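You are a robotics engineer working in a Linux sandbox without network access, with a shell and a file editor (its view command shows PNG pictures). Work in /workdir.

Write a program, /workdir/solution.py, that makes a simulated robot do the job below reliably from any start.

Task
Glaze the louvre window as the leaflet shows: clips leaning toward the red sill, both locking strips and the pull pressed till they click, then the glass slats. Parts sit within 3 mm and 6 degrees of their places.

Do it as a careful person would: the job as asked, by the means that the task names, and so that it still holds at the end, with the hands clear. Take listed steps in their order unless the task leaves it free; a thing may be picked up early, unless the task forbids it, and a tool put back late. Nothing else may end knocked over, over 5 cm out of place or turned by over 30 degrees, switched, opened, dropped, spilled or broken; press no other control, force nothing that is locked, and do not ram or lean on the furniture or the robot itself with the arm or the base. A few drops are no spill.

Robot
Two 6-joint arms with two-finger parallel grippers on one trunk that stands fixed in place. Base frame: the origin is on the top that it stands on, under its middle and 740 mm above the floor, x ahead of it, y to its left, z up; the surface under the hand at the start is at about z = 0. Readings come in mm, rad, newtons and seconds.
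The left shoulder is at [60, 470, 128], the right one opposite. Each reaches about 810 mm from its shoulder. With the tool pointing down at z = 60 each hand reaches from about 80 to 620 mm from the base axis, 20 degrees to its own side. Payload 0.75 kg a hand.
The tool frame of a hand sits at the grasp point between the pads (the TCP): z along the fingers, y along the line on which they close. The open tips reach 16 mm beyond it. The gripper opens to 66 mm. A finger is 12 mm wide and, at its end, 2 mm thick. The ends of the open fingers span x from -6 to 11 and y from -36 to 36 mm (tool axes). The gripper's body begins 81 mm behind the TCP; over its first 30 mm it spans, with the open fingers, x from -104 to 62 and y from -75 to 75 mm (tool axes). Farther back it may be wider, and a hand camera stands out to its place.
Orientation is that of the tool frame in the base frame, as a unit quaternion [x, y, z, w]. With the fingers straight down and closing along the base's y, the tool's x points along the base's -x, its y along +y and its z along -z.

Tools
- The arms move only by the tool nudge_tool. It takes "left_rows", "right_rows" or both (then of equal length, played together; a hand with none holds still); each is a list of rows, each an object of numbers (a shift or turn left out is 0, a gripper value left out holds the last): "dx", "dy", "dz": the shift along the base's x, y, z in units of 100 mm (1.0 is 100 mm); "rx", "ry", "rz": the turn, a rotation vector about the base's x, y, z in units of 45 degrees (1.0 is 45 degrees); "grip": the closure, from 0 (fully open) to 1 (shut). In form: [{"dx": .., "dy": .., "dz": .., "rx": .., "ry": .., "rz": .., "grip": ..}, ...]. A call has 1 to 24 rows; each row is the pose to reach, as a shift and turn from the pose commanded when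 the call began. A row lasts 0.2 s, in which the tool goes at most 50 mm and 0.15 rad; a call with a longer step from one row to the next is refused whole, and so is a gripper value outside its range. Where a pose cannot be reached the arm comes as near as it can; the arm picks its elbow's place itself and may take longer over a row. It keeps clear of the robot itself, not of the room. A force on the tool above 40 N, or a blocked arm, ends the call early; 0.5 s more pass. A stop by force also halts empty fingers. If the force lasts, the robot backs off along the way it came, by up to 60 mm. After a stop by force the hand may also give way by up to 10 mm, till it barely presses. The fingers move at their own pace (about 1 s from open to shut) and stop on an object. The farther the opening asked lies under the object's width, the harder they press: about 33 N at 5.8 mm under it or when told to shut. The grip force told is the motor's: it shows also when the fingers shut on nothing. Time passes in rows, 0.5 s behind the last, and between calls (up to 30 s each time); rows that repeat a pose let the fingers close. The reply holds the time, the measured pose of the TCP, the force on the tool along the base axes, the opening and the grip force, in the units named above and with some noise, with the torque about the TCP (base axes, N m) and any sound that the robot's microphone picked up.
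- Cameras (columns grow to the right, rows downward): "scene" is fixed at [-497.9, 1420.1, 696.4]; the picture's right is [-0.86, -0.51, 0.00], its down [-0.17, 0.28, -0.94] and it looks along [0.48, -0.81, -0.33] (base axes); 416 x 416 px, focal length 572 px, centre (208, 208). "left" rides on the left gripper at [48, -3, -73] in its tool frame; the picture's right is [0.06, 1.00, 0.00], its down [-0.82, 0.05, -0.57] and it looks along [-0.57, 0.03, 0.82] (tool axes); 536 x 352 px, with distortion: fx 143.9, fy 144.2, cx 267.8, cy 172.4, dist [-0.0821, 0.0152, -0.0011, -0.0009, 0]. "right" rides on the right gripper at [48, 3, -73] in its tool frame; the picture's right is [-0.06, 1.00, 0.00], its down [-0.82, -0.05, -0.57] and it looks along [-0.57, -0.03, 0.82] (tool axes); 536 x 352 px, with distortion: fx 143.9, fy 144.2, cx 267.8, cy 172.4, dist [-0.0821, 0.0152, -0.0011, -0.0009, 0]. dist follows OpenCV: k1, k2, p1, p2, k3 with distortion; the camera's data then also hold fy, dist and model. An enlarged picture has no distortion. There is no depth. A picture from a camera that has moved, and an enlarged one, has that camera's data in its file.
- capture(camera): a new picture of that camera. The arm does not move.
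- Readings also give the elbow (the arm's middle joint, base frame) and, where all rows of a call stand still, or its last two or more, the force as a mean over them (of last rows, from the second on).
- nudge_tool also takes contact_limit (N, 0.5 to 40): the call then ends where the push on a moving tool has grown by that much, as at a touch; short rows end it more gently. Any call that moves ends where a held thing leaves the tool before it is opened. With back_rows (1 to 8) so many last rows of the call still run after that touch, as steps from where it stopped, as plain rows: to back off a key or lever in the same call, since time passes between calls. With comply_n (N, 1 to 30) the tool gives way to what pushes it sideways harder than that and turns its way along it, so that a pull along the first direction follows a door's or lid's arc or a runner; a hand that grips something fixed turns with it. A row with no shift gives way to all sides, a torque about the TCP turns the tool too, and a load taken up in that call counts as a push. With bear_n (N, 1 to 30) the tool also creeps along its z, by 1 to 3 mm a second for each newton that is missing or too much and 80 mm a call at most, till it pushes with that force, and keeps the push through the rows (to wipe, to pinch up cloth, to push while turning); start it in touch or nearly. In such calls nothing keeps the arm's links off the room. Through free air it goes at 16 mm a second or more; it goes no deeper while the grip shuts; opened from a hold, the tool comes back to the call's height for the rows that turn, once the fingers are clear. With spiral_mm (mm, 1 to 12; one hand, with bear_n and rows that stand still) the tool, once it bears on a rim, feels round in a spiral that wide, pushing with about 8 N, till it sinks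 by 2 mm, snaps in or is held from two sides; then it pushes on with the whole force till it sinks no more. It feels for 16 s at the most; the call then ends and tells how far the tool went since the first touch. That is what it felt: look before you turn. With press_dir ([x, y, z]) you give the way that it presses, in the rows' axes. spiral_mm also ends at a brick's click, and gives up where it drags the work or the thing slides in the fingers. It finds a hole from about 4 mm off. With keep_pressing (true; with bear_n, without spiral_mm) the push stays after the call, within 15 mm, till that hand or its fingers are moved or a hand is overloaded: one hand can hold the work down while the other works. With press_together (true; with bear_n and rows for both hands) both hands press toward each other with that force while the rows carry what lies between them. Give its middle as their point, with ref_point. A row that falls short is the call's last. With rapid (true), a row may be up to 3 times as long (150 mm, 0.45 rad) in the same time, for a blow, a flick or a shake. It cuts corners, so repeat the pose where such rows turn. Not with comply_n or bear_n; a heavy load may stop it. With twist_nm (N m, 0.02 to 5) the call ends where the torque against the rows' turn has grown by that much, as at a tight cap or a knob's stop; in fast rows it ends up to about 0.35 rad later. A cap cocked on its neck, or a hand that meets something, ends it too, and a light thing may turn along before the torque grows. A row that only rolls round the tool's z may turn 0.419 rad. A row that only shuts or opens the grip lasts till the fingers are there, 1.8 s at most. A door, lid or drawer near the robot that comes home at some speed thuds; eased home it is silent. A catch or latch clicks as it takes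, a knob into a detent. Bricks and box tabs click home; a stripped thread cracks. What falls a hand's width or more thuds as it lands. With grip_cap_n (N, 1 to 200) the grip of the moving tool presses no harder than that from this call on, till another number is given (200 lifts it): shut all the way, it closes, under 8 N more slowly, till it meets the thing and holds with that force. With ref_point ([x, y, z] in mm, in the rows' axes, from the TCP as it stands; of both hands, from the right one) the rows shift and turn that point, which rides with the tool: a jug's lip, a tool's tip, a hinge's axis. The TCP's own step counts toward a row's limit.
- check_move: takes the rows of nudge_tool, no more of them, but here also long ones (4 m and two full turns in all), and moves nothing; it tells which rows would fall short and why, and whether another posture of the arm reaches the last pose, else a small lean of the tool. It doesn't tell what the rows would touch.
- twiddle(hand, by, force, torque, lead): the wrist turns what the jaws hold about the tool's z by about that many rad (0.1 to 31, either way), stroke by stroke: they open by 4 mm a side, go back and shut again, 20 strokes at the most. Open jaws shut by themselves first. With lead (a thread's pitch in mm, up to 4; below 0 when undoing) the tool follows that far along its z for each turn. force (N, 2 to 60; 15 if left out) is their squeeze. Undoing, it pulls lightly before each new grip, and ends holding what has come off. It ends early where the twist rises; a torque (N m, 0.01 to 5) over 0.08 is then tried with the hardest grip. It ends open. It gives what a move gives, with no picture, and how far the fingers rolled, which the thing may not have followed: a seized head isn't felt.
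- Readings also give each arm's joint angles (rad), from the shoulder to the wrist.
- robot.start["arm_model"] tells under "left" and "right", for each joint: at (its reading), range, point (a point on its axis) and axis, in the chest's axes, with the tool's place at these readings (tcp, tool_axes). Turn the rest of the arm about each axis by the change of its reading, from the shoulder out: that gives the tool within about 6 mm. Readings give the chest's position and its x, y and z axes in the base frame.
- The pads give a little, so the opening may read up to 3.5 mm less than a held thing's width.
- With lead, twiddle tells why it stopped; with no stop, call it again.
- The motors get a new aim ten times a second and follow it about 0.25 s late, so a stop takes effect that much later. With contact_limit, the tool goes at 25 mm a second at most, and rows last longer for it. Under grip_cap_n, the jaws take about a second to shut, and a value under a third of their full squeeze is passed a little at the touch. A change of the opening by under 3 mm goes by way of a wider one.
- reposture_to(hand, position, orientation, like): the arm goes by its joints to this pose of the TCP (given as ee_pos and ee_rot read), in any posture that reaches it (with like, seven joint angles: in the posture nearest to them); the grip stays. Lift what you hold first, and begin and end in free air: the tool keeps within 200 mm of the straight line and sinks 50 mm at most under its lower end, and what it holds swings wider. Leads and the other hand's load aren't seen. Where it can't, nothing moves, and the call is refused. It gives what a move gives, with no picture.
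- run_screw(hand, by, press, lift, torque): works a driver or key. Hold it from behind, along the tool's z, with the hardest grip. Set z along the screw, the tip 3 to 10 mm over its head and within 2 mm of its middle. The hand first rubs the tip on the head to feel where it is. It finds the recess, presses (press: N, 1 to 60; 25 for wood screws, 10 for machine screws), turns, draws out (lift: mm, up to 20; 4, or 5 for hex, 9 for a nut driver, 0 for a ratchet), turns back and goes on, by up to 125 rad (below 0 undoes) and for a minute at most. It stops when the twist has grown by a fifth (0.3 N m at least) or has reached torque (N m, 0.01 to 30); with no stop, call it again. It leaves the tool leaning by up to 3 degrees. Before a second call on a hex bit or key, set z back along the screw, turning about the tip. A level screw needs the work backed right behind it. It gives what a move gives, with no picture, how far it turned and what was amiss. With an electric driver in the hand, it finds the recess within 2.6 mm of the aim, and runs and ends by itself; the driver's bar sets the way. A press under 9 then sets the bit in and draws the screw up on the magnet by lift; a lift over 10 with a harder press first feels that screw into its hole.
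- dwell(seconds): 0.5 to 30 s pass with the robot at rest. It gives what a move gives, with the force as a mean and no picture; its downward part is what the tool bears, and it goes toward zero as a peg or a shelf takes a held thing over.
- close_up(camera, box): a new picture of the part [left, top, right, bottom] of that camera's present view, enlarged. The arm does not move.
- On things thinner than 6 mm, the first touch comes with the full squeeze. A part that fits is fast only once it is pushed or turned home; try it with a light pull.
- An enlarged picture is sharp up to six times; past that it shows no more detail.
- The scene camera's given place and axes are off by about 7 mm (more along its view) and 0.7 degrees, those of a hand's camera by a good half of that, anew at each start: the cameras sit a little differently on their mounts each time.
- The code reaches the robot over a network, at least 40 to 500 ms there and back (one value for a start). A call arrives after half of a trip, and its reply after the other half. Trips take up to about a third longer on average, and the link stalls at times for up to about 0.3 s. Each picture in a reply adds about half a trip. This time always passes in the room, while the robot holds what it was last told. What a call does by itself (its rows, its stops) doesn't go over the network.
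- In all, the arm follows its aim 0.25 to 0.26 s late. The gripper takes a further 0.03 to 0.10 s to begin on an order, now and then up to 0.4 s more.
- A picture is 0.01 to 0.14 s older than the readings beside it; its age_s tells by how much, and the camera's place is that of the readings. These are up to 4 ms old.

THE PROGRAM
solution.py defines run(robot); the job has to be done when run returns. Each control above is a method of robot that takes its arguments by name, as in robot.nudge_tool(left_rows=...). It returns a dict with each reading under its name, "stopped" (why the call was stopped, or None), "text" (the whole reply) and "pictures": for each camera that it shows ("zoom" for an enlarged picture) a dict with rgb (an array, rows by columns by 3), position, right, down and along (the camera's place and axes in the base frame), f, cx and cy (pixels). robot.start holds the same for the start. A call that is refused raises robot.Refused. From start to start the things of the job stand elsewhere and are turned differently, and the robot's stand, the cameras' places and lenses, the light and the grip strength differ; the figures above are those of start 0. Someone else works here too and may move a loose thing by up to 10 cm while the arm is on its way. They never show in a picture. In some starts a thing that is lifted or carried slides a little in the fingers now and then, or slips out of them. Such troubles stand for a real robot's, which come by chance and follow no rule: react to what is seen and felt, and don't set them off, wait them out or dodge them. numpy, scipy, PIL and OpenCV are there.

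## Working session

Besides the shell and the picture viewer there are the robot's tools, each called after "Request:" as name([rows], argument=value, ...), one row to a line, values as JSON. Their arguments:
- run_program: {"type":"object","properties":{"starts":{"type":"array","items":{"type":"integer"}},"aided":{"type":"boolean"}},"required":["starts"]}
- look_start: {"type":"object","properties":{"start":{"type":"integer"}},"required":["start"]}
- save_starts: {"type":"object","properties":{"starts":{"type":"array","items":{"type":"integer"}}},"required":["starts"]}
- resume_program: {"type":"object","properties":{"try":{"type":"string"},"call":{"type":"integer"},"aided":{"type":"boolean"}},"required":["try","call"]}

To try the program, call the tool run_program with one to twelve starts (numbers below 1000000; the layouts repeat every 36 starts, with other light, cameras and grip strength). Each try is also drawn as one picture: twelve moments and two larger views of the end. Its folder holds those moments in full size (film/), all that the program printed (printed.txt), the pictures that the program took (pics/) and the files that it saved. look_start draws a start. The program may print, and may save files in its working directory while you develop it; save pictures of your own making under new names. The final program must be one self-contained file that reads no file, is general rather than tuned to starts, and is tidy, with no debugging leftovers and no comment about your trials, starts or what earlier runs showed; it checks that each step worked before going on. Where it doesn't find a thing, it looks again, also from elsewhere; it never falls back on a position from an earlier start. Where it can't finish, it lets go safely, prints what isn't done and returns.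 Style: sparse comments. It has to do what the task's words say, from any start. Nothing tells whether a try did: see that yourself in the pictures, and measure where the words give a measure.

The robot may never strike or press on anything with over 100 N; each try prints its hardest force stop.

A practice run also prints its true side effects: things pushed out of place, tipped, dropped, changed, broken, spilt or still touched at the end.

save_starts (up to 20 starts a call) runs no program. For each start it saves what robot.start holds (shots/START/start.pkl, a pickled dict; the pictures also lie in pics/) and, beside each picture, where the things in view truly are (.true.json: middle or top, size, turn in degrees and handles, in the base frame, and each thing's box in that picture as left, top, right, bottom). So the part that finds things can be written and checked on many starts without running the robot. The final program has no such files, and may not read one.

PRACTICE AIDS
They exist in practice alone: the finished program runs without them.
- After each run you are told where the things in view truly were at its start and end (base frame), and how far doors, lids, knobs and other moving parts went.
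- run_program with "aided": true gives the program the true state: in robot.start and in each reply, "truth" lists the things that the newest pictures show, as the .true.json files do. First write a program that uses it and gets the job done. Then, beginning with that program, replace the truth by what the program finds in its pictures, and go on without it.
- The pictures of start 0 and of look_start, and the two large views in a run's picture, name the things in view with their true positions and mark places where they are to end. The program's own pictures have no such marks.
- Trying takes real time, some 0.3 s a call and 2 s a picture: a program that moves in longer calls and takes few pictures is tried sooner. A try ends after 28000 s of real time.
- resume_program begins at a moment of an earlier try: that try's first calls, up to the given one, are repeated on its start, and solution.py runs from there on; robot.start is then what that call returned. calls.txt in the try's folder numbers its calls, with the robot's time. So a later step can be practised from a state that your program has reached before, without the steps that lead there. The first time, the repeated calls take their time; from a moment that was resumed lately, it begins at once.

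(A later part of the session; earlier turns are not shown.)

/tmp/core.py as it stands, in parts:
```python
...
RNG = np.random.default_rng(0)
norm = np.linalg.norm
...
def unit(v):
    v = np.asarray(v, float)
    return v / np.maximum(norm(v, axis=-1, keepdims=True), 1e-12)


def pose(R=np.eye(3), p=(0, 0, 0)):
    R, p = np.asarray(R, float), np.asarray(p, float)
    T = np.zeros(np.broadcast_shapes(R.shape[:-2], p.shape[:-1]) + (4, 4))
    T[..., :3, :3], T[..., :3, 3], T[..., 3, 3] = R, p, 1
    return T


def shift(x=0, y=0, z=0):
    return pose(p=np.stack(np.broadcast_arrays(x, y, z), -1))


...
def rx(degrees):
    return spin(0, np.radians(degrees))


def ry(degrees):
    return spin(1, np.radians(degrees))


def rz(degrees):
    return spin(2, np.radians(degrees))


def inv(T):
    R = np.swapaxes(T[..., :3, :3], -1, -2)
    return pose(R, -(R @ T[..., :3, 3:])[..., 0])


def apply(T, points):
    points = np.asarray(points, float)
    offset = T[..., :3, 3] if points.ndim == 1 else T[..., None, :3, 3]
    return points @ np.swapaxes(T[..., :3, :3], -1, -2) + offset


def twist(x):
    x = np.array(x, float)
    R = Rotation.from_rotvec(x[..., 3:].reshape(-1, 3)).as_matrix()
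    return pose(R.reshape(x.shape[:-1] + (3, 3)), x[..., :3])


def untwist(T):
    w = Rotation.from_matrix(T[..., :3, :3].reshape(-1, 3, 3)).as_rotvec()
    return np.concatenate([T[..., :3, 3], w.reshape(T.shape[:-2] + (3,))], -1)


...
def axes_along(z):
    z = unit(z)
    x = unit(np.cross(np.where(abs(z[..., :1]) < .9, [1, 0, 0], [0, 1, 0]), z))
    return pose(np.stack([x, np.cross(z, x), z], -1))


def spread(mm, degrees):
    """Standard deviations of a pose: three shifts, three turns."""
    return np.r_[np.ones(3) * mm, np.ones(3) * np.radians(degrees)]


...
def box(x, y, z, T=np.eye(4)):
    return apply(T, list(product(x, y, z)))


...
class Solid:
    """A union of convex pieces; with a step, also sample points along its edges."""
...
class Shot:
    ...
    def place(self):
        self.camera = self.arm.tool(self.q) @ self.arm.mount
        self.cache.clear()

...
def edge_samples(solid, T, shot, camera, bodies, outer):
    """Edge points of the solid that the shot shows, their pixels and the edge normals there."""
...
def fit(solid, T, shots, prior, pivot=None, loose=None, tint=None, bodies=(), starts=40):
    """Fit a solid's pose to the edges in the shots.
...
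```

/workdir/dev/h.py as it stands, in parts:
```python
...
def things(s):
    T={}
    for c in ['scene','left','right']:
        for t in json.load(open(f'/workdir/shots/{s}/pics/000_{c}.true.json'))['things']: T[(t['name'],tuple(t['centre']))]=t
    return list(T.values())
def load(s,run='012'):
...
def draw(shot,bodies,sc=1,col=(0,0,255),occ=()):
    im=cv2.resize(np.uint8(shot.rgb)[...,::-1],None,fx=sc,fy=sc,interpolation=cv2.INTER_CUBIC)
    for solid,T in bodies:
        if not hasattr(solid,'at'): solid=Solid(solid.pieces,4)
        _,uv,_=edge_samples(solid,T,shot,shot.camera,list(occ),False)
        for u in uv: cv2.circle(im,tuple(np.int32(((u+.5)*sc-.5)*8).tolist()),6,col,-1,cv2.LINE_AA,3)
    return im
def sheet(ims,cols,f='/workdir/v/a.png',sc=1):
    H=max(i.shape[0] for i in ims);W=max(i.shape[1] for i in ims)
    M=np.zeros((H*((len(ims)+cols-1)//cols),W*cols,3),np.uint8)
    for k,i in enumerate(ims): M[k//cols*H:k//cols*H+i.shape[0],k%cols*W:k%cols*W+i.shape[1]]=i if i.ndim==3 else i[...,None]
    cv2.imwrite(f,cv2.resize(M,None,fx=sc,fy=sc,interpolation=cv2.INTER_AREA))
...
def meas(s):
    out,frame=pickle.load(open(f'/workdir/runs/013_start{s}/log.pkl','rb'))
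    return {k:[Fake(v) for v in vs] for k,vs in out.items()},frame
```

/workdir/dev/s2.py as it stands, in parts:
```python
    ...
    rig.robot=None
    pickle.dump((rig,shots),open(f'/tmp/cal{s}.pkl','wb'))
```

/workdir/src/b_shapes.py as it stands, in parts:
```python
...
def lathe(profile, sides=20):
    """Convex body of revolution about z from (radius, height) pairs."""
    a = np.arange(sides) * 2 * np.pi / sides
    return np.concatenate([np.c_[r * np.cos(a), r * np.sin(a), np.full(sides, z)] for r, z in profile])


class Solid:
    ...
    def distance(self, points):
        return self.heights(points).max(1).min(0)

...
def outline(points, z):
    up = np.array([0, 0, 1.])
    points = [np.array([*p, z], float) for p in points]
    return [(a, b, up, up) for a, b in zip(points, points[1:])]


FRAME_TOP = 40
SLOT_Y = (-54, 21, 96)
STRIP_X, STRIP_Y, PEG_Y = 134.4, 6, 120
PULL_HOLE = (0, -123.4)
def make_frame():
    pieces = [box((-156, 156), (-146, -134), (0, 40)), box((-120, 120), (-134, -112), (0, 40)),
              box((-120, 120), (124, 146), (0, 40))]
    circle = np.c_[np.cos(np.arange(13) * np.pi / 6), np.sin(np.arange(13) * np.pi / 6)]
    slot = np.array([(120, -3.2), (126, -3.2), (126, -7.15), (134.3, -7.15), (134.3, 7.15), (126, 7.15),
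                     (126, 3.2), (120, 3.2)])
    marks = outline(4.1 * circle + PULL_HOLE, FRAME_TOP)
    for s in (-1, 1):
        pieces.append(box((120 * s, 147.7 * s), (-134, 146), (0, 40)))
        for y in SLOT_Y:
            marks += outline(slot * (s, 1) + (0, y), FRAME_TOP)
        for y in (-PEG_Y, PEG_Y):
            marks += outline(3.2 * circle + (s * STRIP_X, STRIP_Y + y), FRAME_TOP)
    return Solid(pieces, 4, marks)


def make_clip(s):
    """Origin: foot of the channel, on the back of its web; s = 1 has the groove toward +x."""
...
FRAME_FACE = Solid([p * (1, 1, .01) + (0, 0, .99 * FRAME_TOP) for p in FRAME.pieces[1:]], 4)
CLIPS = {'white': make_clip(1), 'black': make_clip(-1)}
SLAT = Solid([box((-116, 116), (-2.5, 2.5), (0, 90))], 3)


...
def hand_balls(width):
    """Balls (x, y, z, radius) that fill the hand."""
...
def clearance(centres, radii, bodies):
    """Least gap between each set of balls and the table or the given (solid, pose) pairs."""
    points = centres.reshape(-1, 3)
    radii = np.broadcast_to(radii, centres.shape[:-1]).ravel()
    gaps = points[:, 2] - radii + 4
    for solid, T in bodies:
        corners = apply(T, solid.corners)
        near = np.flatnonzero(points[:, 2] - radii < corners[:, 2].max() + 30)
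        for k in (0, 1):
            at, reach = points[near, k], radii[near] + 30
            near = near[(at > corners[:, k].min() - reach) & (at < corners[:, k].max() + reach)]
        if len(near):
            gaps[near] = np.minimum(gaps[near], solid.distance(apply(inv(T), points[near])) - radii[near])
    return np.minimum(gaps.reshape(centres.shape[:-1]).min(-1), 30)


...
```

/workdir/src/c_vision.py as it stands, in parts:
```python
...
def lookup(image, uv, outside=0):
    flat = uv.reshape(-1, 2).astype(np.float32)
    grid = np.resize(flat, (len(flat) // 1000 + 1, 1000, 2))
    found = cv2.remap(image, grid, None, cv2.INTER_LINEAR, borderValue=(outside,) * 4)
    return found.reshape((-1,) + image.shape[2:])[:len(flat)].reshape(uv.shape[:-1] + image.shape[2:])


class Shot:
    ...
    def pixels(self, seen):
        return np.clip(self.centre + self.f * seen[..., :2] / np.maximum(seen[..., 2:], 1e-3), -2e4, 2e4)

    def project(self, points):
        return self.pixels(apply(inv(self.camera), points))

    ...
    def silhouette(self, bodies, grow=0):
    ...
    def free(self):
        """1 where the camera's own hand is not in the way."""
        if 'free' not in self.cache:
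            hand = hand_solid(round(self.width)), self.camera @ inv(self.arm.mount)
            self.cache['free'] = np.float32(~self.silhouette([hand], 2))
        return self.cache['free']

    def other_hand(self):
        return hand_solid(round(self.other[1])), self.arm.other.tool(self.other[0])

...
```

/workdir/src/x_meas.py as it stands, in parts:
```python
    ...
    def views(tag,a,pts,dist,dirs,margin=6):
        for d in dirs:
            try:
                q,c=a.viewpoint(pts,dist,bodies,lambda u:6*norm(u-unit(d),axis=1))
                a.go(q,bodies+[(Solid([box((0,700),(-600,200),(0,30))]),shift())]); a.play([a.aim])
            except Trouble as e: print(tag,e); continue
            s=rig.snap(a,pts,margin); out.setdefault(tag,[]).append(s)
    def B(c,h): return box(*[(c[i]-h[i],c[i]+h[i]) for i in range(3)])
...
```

View /workdir/v/a.png

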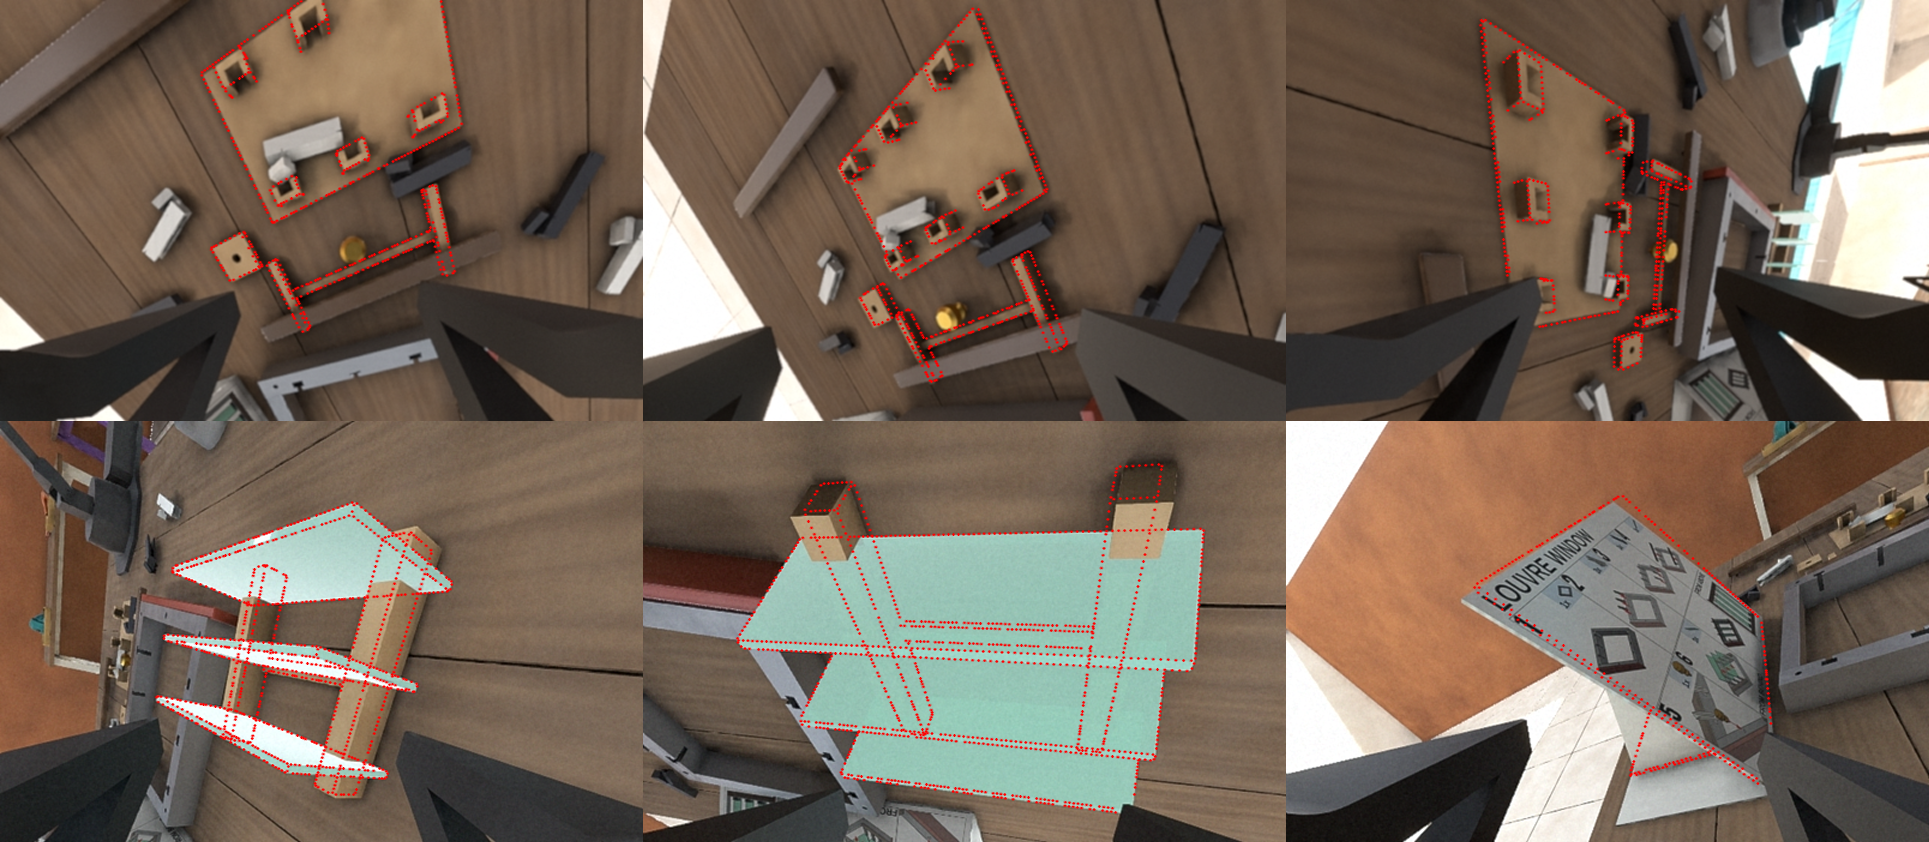

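```bash
cd /workdir && ls /tmp/cal*.pkl; cat dev/s2.py; cat > dev/m5.py <<'E'
from h import *
o0,_=meas(0)
BOARD=Solid([box((-210,210),(0,4),(0,297))],6)
ims=[]
for s in (0,1,5,8):
    rig,shots=pickle.load(open(f'/tmp/cal{s}.pkl','rb'))
    for sh in shots: sh.place()
    lf=[t for t in things(s) if t['name']=='leaflet'][0]; B=shift(*lf['centre'][:2])@rz(lf['yaw'])
    T0=B@shift(0,-90,0)@rx(-27)
    good=[sh for sh in shots if len(edge_samples(BOARD,T0,sh,sh.camera,[],False)[0])>50]
    if s==0: good+=o0['leaf']
    T,q,_=fit(BOARD,T0,good,spread(6,2),loose=spread(.7,.15),starts=300)
    D=inv(B)@T; print(s,len(good),q,D[:3,3],np.degrees(untwist(D)[3:]))
    good.sort(key=lambda sh:-len(edge_samples(BOARD,T0,sh,sh.camera,[],False)[0]))
    for sh in good[:3]: ims.append(draw(sh,[(BOARD,T),(Solid([box((-147,147),(-96,96),(0,4))],6),B)],1))
sheet(ims,3)
E
cd dev && OMP_NUM_THREADS=1 python3 m5.py
```

```text
/tmp/cal0.pkl
/tmp/cal1.pkl
/tmp/cal15.pkl
/tmp/cal18.pkl
/tmp/cal19.pkl
/tmp/cal21.pkl
/tmp/cal27.pkl
/tmp/cal29.pkl
/tmp/cal34.pkl
/tmp/cal5.pkl
/tmp/cal6.pkl
/tmp/cal8.pkl
from h import *
old=Rig.sight
for s in list(map(int,sys.argv[1:])) or S12:
    rig,shots=load(s); t=time.time(); L=[]
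    def sight(self,shot,bodies=(),guess=None):
        ok=old(self,shot,bodies,guess); q,m,S=self.last
        L.append('%d%s:%.2f/%.0f%s'%(shots.index(shot),'' if guess is None else 'g',q,m@np.linalg.solve(S,m),'' if ok else 'X')); return ok
    Rig.sight=sight
    try: rig.calibrate(shots)
    except Trouble as e: print(s,e)
    fr=[t for t in things(s) if 'frame' in t['name']][0]
    print(s,'%.1fs'%(time.time()-t),rig.frame[:2,3]-fr['centre'][:2],round((yaw(rig.frame)-fr['yaw']+180)%360-180,1),' '.join(L))
    for x in shots: x.place()
    rig.robot=None
    pickle.dump((rig,shots),open(f'/tmp/cal{s}.pkl','wb'))
0 7 0.8617157490396927 [  -0.95 -100.05    8.23] [-30.45   0.02   0.23]
1 9 0.8774193548387097 [  5.07 -99.65   8.52] [-30.65   0.29  -0.21]
5 9 0.8916913946587537 [ -0.83 -97.58   8.71] [-30.94   0.18  -0.3 ]
8 7 0.9155405405405406 [   1.98 -100.32    7.63] [-31.01   0.18   0.19]
```

View /workdir/v/a.png

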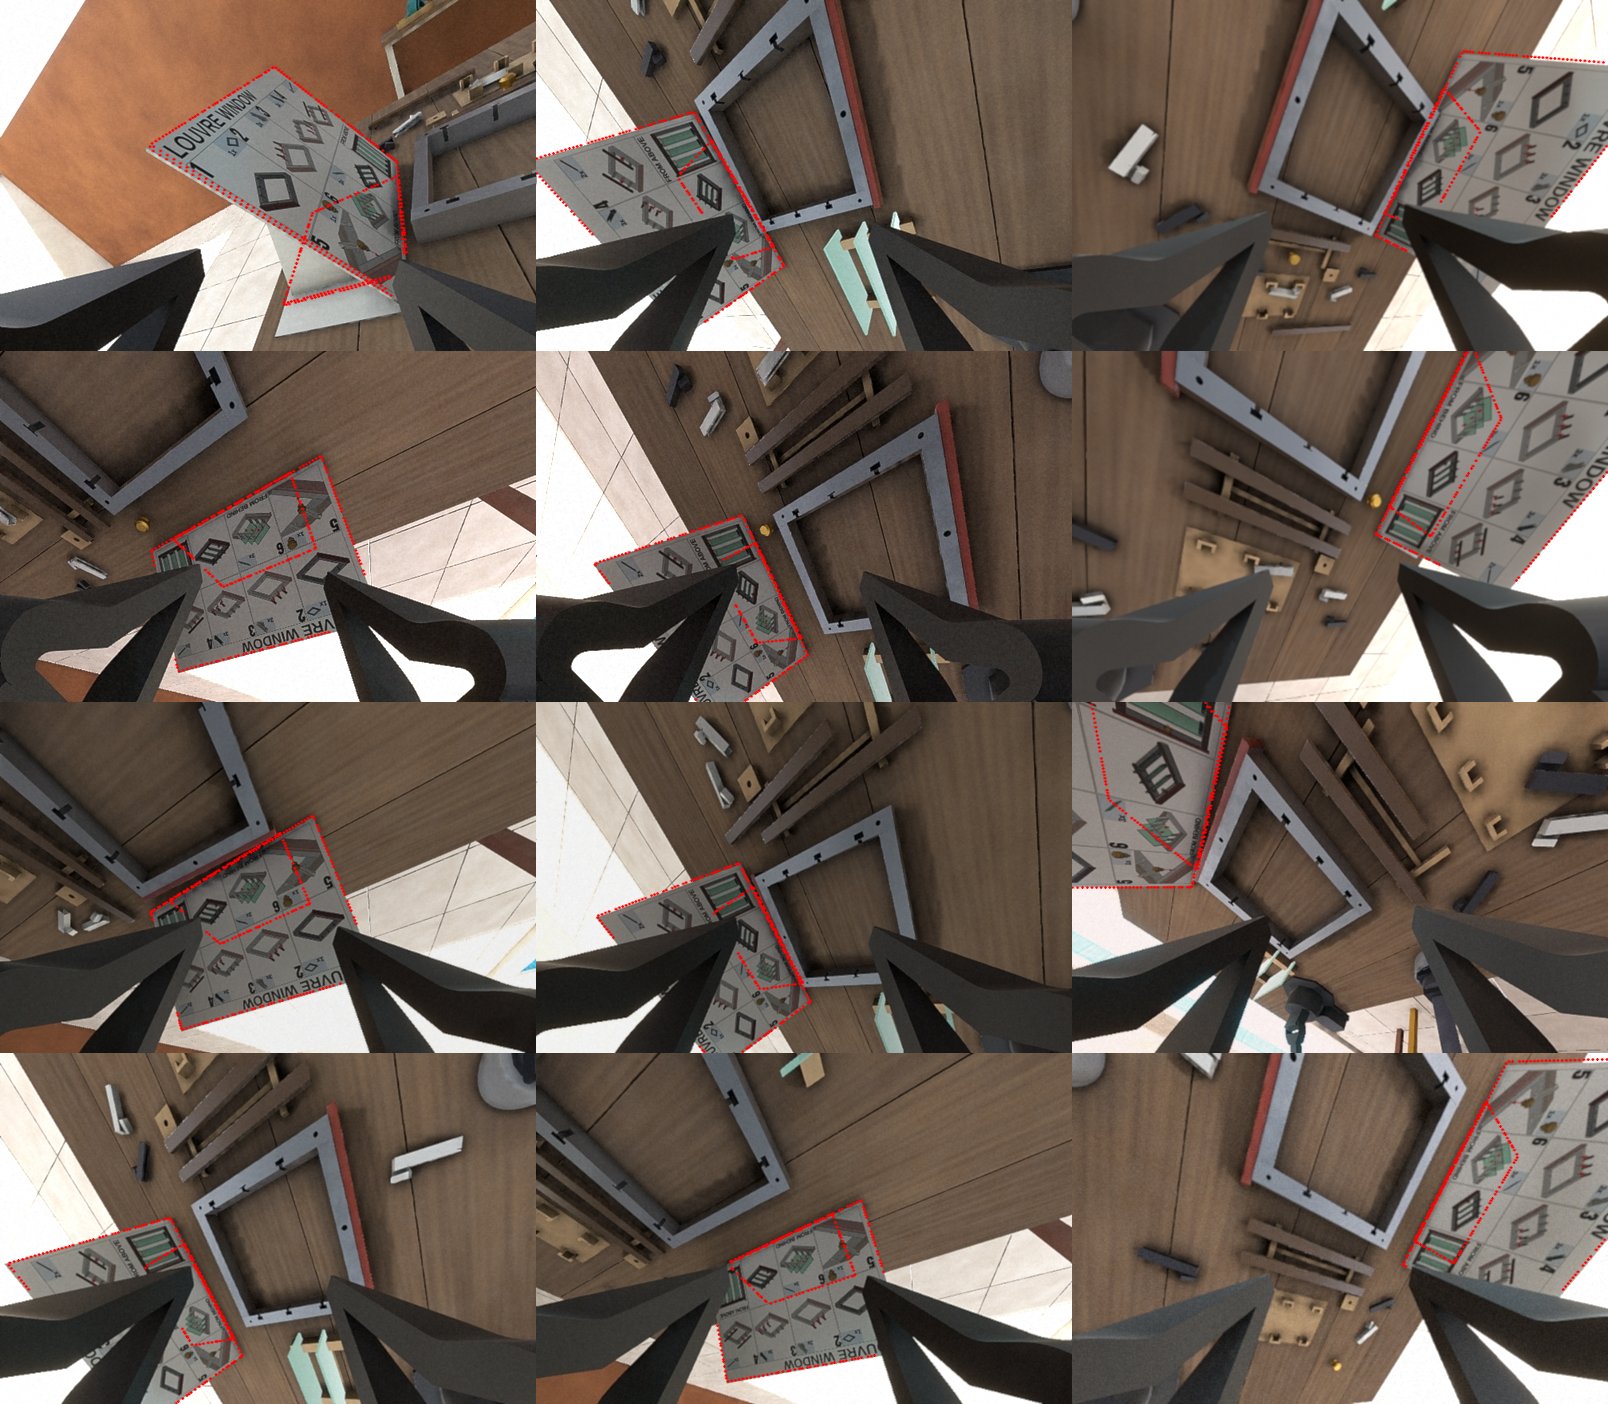

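```bash
cd /workdir && python3 - <<'E'
s=open('src/b_shapes.py').read()
s=s.replace("""        for y in SLOT_Y:
            marks += outline(slot * (s, 1) + (0, y), FRAME_TOP)
""","""        inward = np.array([-s, 0, 0.])
        for y in SLOT_Y:
            lines = outline(slot * (s, 1) + (0, y), FRAME_TOP)
            marks += lines[:2] + lines[5:] if (s, y) == (1, SLOT_Y[1]) else lines  # one slot shows only its neck
            marks += [(*box([120 * s], [y + side], (22, 40)), inward, inward) for side in (-3.2, 3.2)]
""")
s=s.replace("""CLIPS = {'white': make_clip(1), 'black': make_clip(-1)}
SLAT = Solid([box((-116, 116), (-2.5, 2.5), (0, 90))], 3)
""","""TRAY = Solid([box((-100, 100), (-65, 65), (0, 4))]
             + [box((x - 13, x + 13), (39 * s, 55 * s), (4, 24)) for x in (-70, 0, 70) for s in (-1, 1)], 4)
STRIP_RACK = Solid([box((85 * s, 95 * s), (-45, 45), (0, 14)) for s in (-1, 1)] + [box((-85, 85), (-5, 5), (0, 4))], 3)
PULL_RACK = Solid([box((-20, 20), (-20, 20), (0, 12))], 3)
SLAT_RACK = Solid([box((70 * s, 94 * s), (-87, 87), (0, 36)) for s in (-1, 1)], 4)
BOARD = Solid([box((-210, 210), (0, 4), (0, 297), shift(z=8) @ rx(-30))], 6)
LEAFLET = Solid([np.r_[BOARD.corners, box((-210, 210), (0, 194), (0,))]])
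""")
s=s.replace("gaps = points[:, 2] - radii + 4","gaps = points[:, 2] - radii + 2")
open('src/b_shapes.py','w').write(s)
E
cat > src/bb_kinds.py <<'E'


# ---------------------------------------------------------------- the parts

PAD = np.array([3.45, 0, 11])


def pinches(closing, centres, width, cost=0., angles=range(0, 360, 15), depth=0):
    """Rows (pose of the part in the tool's frame, width, cost) for pinches along one axis of closing."""
    return [(shift(*PAD) @ shift(z=-depth) @ rz(flip) @ ry(a) @ inv(closing) @ shift(*-np.array(centre, float)), width, cost)
            for centre in centres for a in angles for flip in (0, 180)]


class Kind:
    """A sort of part: its shape, its colour, its symmetries and the ways to hold it."""

    def __init__(self, name, solid, tint, mass, grips, turns, tips, travel):
        self.name, self.solid, self.tint, self.mass, self.turns = name, solid, tint, mass, np.array(turns)
        self.tips, self.travel = np.array(tips, float), travel
        cloud = RNG.uniform(solid.low, solid.high, (12000, 3))
        cloud = cloud[solid.distance(cloud) < 0]
        self.centre = cloud.mean(0)
        centres = [cloud[0]]
        gaps = norm(cloud - cloud[0], axis=1)
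        while gaps.max() > 7 and len(centres) < 45:
            centres.append(cloud[gaps.argmax()])
            gaps = np.minimum(gaps, norm(cloud - centres[-1], axis=1))
        self.balls = np.c_[centres, np.full(len(centres), gaps.max() * .6)]

        def clear(grip, width, _):
            balls = hand_balls(width + 8)
            return (solid.distance(apply(inv(grip), balls[:, :3])) - balls[:, 3]).min() > 1

        self.grips, self.widths, self.costs = map(np.array, zip(*[grip for grip in grips if clear(*grip)]))
        self.views = unit(RNG.normal(size=(300, 3)))
        self.patches, self.areas = [], []
        for axes in axes_along(self.views):
            cells = np.round(cloud @ axes[:3, :2] / (solid.radius / 20)) @ [1, 1000]
            filled = np.sort(np.unique(cells, return_index=True)[1])
            self.patches.append(cloud[np.resize(RNG.permutation(filled), 130)])
            self.areas.append(len(filled))
        self.patches, self.areas = np.float32(self.patches), np.array(self.areas) / np.mean(self.areas)


def clip_kind(colour, s):
    along = [apply(rx(30), (7.5 * s, 0, height)) for height in (14, 26, 38, 48, 58)]
    grips = (pinches(rx(30) @ rz(90), along[2:4], 15, angles=range(0, 360, 10))
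             + pinches(rx(30) @ rz(90), [along[1], along[4]], 15, .5) + pinches(rx(30), along, 14, .8))
    return Kind(colour + ' clip', make_clip(s), colour, .01, grips, [np.eye(4)], [(-8 * s, -8, -4)], 22)


def strip_kind():
    pegs = [lathe(((2, -8), (3, -6), (3, 1)), 12) + (0, y, 0) for y in (-PEG_Y, PEG_Y)]
    grips = (pinches(rz(90), [(0, y, 6.5) for y in (0, 18, 24, 30, 38)], 21)
             + pinches(rx(90), [(0, y, 6) for y in (0, 24)], 12, .5, (75, 90, 105, 255, 270, 285), 3))
    return Kind('strip', Solid([box((-10.2, 10.2), (-137.7, 137.7), (.3, 11.7))] + pegs, 2.5), 'strip', .1, grips,
                rz([0, 180]), [(0, y, -8) for y in (-PEG_Y, PEG_Y)], 8)


def pull_kind():
    profile = (((2.4, -9), (3.9, -7), (3.9, 1)), ((9, 0), (9, 3), (6, 6)), ((6, 6), (13, 13), (13, 22), (9, 26)))
    grips = (pinches(np.eye(4), [(0, 0, 17.5)], 26, angles=range(0, 181, 15))
             + pinches(np.eye(4), [(0, 0, -4)], 7.8, 1.5, range(0, 46, 15)))
    return Kind('pull', Solid([lathe(part, 32) for part in profile], 1.5), 'pull', .06, grips,
                rz(np.arange(0, 360, 15)), [(0, 0, -9)], 9)


def slat_kind():
    grips = pinches(np.eye(4), [(x, 0, 45) for x in (0,)], 5, angles=range(135, 226, 15), depth=0)
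    grips = [(grip @ shift(z=depth), width, cost) for grip, width, cost in grips for depth in (18,)]
    return Kind('slat', Solid([box((-116, 116), (-2.5, 2.5), (-45, 45))], 3), 'slat', .26, grips,
                [np.eye(4), rx(180), ry(180), rz(180)], [(x, 0, -45) for x in (-116, 116)], 68)


WHITE, BLACK = clip_kind('white', 1), clip_kind('black', -1)
STRIP, PULL, SLAT = strip_kind(), pull_kind(), slat_kind()

# Where each part ends, in the frame's axes, in the leaflet's order.
PLACES = ([(kind, shift(119.7 * s, y + 8, 22)) for kind, s in ((WHITE, -1), (BLACK, 1)) for y in SLOT_Y]
          + [(STRIP, shift(STRIP_X * s, STRIP_Y, FRAME_TOP)) for s in (-1, 1)]
          + [(PULL, shift(*PULL_HOLE, FRAME_TOP))]
          + [(SLAT, shift(0, y + 8, 22) @ rx(30) @ shift(z=49)) for y in SLOT_Y[::-1]])
E
cat >> src/c_vision.py <<'E'


def seek(kind, shots, guesses, bodies, step=(4, 9)):
    """Pose of a part, from guesses moved till its silhouette covers its colour; then by its edges."""
    tint = 'grey' if kind in (WHITE, BLACK) else kind.tint
    maps = [(2 * shot.tint(tint) - 1) * shot.free() * ~shot.silhouette(bodies + [shot.other_hand()], 1) for shot in shots]
    centre = shift(*kind.centre)

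    def cover(T, blur):
        total = 0
        for shot, image in zip(shots, maps):
            view = np.float32(inv(shot.camera) @ T)
            k = (unit(apply(inv(view @ centre), np.zeros(3))) @ kind.views.T).argmax(-1)
            sigma = blur * shot.f / max(np.median(view[..., 2, 3]), 50)
            found = lookup(cv2.GaussianBlur(image, (0, 0), sigma), shot.pixels(apply(view, kind.patches[k])))
            total = total + found.mean(-1) * kind.areas[k]
        return total / len(shots)

    T = guesses[np.argsort(-cover(guesses, 3))[:60]]
    for scale in np.geomspace(1, .15, 12):
        steps = RNG.normal(size=(len(T), 16, 6)) * spread(*step) * scale * RNG.random((len(T), 16, 1))
        steps[:, 0] = 0
        tries = T[:, None] @ centre @ twist(steps) @ inv(centre)
        scores = cover(tries, .5 + 2 * scale)
        T, scores = tries[np.arange(len(T)), scores.argmax(1)], scores.max(1)
    results, tried = [], []
    for k in np.argsort(-scores):
        if len(tried) < 5 and scores[k] > scores.max() - .25 and all(kind.apart(T[k], other) > 9 for other in tried):
            tried.append(T[k])
            found, quality, _ = fit(kind.solid, T[k], shots, kind.doubt(2, 4), loose=spread(.5, .12), bodies=bodies)
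            results.append((quality + cover(found[None], .5)[0] / 2, quality, found))
    return max(results, key=lambda result: result[0])[:0:-1]
E
python3 - <<'E'
s=open('/workdir/src/bb_kinds.py').read()
s=s.replace("""

def clip_kind""","""
    def apart(self, A, B):
        \"\"\"How far (mm) the part's corners lie apart in two poses, symmetries aside.\"\"\"
        corners = box(*zip(self.solid.low, self.solid.high))
        return norm(apply(A @ self.turns, corners) - apply(B, corners), axis=-1).max(-1).min()

    def doubt(self, mm, degrees):
        return spread(mm, degrees) * (1, 1, 1, 1, 1, 1 if len(self.turns) < 9 else 1e-3)


def clip_kind""",1)
open('/workdir/src/bb_kinds.py','w').write(s)
E
cat > dev/m6.py <<'E'
t0=__import__('time').time()
from h import *
print(time.time()-t0,[(len(k.grips),len(k.balls),k.balls[0,3].round(1)) for k in (WHITE,BLACK,STRIP,PULL,SLAT)])
o0,_=meas(0); o19,_=meas(19)
ims=[]
def G(kind,c): return shift(*c)@pose(Rotation.random(2500,1).as_matrix())@shift(*-kind.centre)
for kind,c,shots in [(WHITE,(367,-357,14),o0['kit'][:2]),(BLACK,(265,-302,14),o0['kit'][:2]),(WHITE,(540,-361,12),o0['kit'][:2]),(BLACK,(153,-221,12),o0['kit'][:2]),(BLACK,(540,-361,12),o0['kit'][:2]),(PULL,(220,-215,13),o19['pull'][:2]),(PULL,(355,-257,20),o0['pull'][1:])]:
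    t=time.time(); T,q=seek(kind,shots,G(kind,c),[]); print(kind.name,round(q,2),apply(T,kind.solid.middle),np.degrees(np.arccos(T[2,2])).round(),'%.1fs'%(time.time()-t))
    for sh in shots:
        sc=4 if sh.f<600 else 1
        cc=sh.project([c])[0]; im=draw(sh,[(kind.solid,T)],sc); x,y=np.int32(cc*sc); ims.append(im[max(y-150,0):y+150,max(0,x-150):x+150])
sheet(ims,6)
E
cd dev && OMP_NUM_THREADS=1 python3 m6.py
```

```text
Traceback (most recent call last):
  File "/workdir/dev/m6.py", line 3, in <module>
    print(time.time()-t0,[(len(k.grips),len(k.balls),k.balls[0,3].round(1)) for k in (WHITE,BLACK,STRIP,PULL,SLAT)])
                                                                                      ^^^^^
NameError: name 'WHITE' is not defined
```

View /workdir/v/a.png

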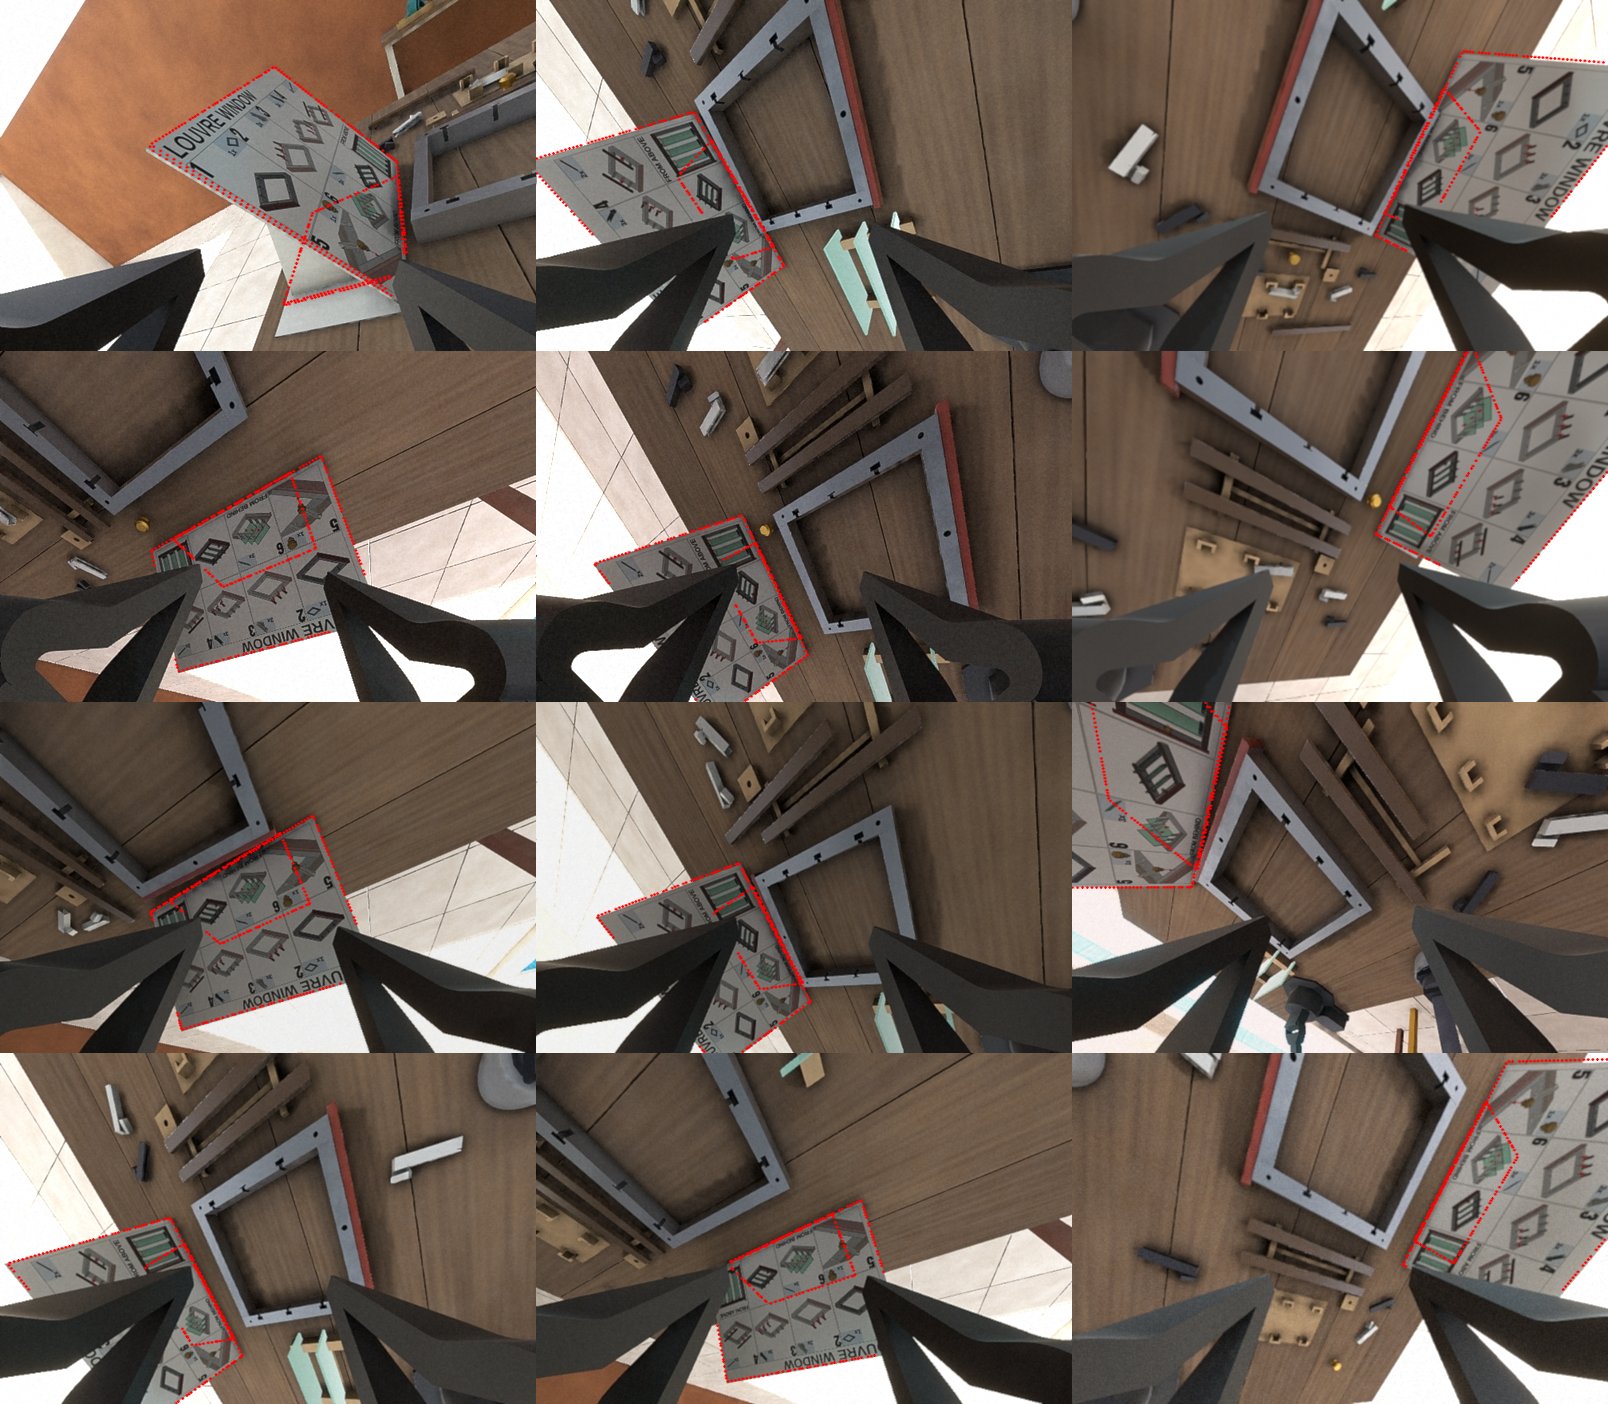

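```bash
cd /workdir/src && mv e_rig.py f_rig.py && mv d_arm.py e_arm.py && mv c_vision.py d_vision.py && mv bb_kinds.py c_kinds.py && cd ../dev && echo "import os
for f in glob.glob('/workdir/v/[ab].png'): os.remove(f)" >> h.py && OMP_NUM_THREADS=1 python3 m6.py
```

```text
1.8933525085449219 [(337, 45, np.float64(4.5)), (337, 45, np.float64(4.5)), (156, 45, np.float64(7.9)), (26, 35, np.float64(4.2)), (12, 45, np.float64(12.1))]
white clip 0.77 [ 363.96 -354.33   20.54] 67.0 0.4s
black clip 0.84 [ 262.33 -299.63   16.07] 64.0 0.3s
white clip 0.77 [ 535.85 -358.89   16.62] 65.0 0.3s
black clip 0.87 [ 152.92 -221.96   12.07] 66.0 0.3s
black clip 0.59 [ 538.45 -359.64   12.3 ] 124.0 0.3s
pull 0.94 [ 222.62 -211.99   13.8 ] 90.0 0.5s
pull 0.89 [ 352.67 -256.58   17.55] 1.0 0.5s
```

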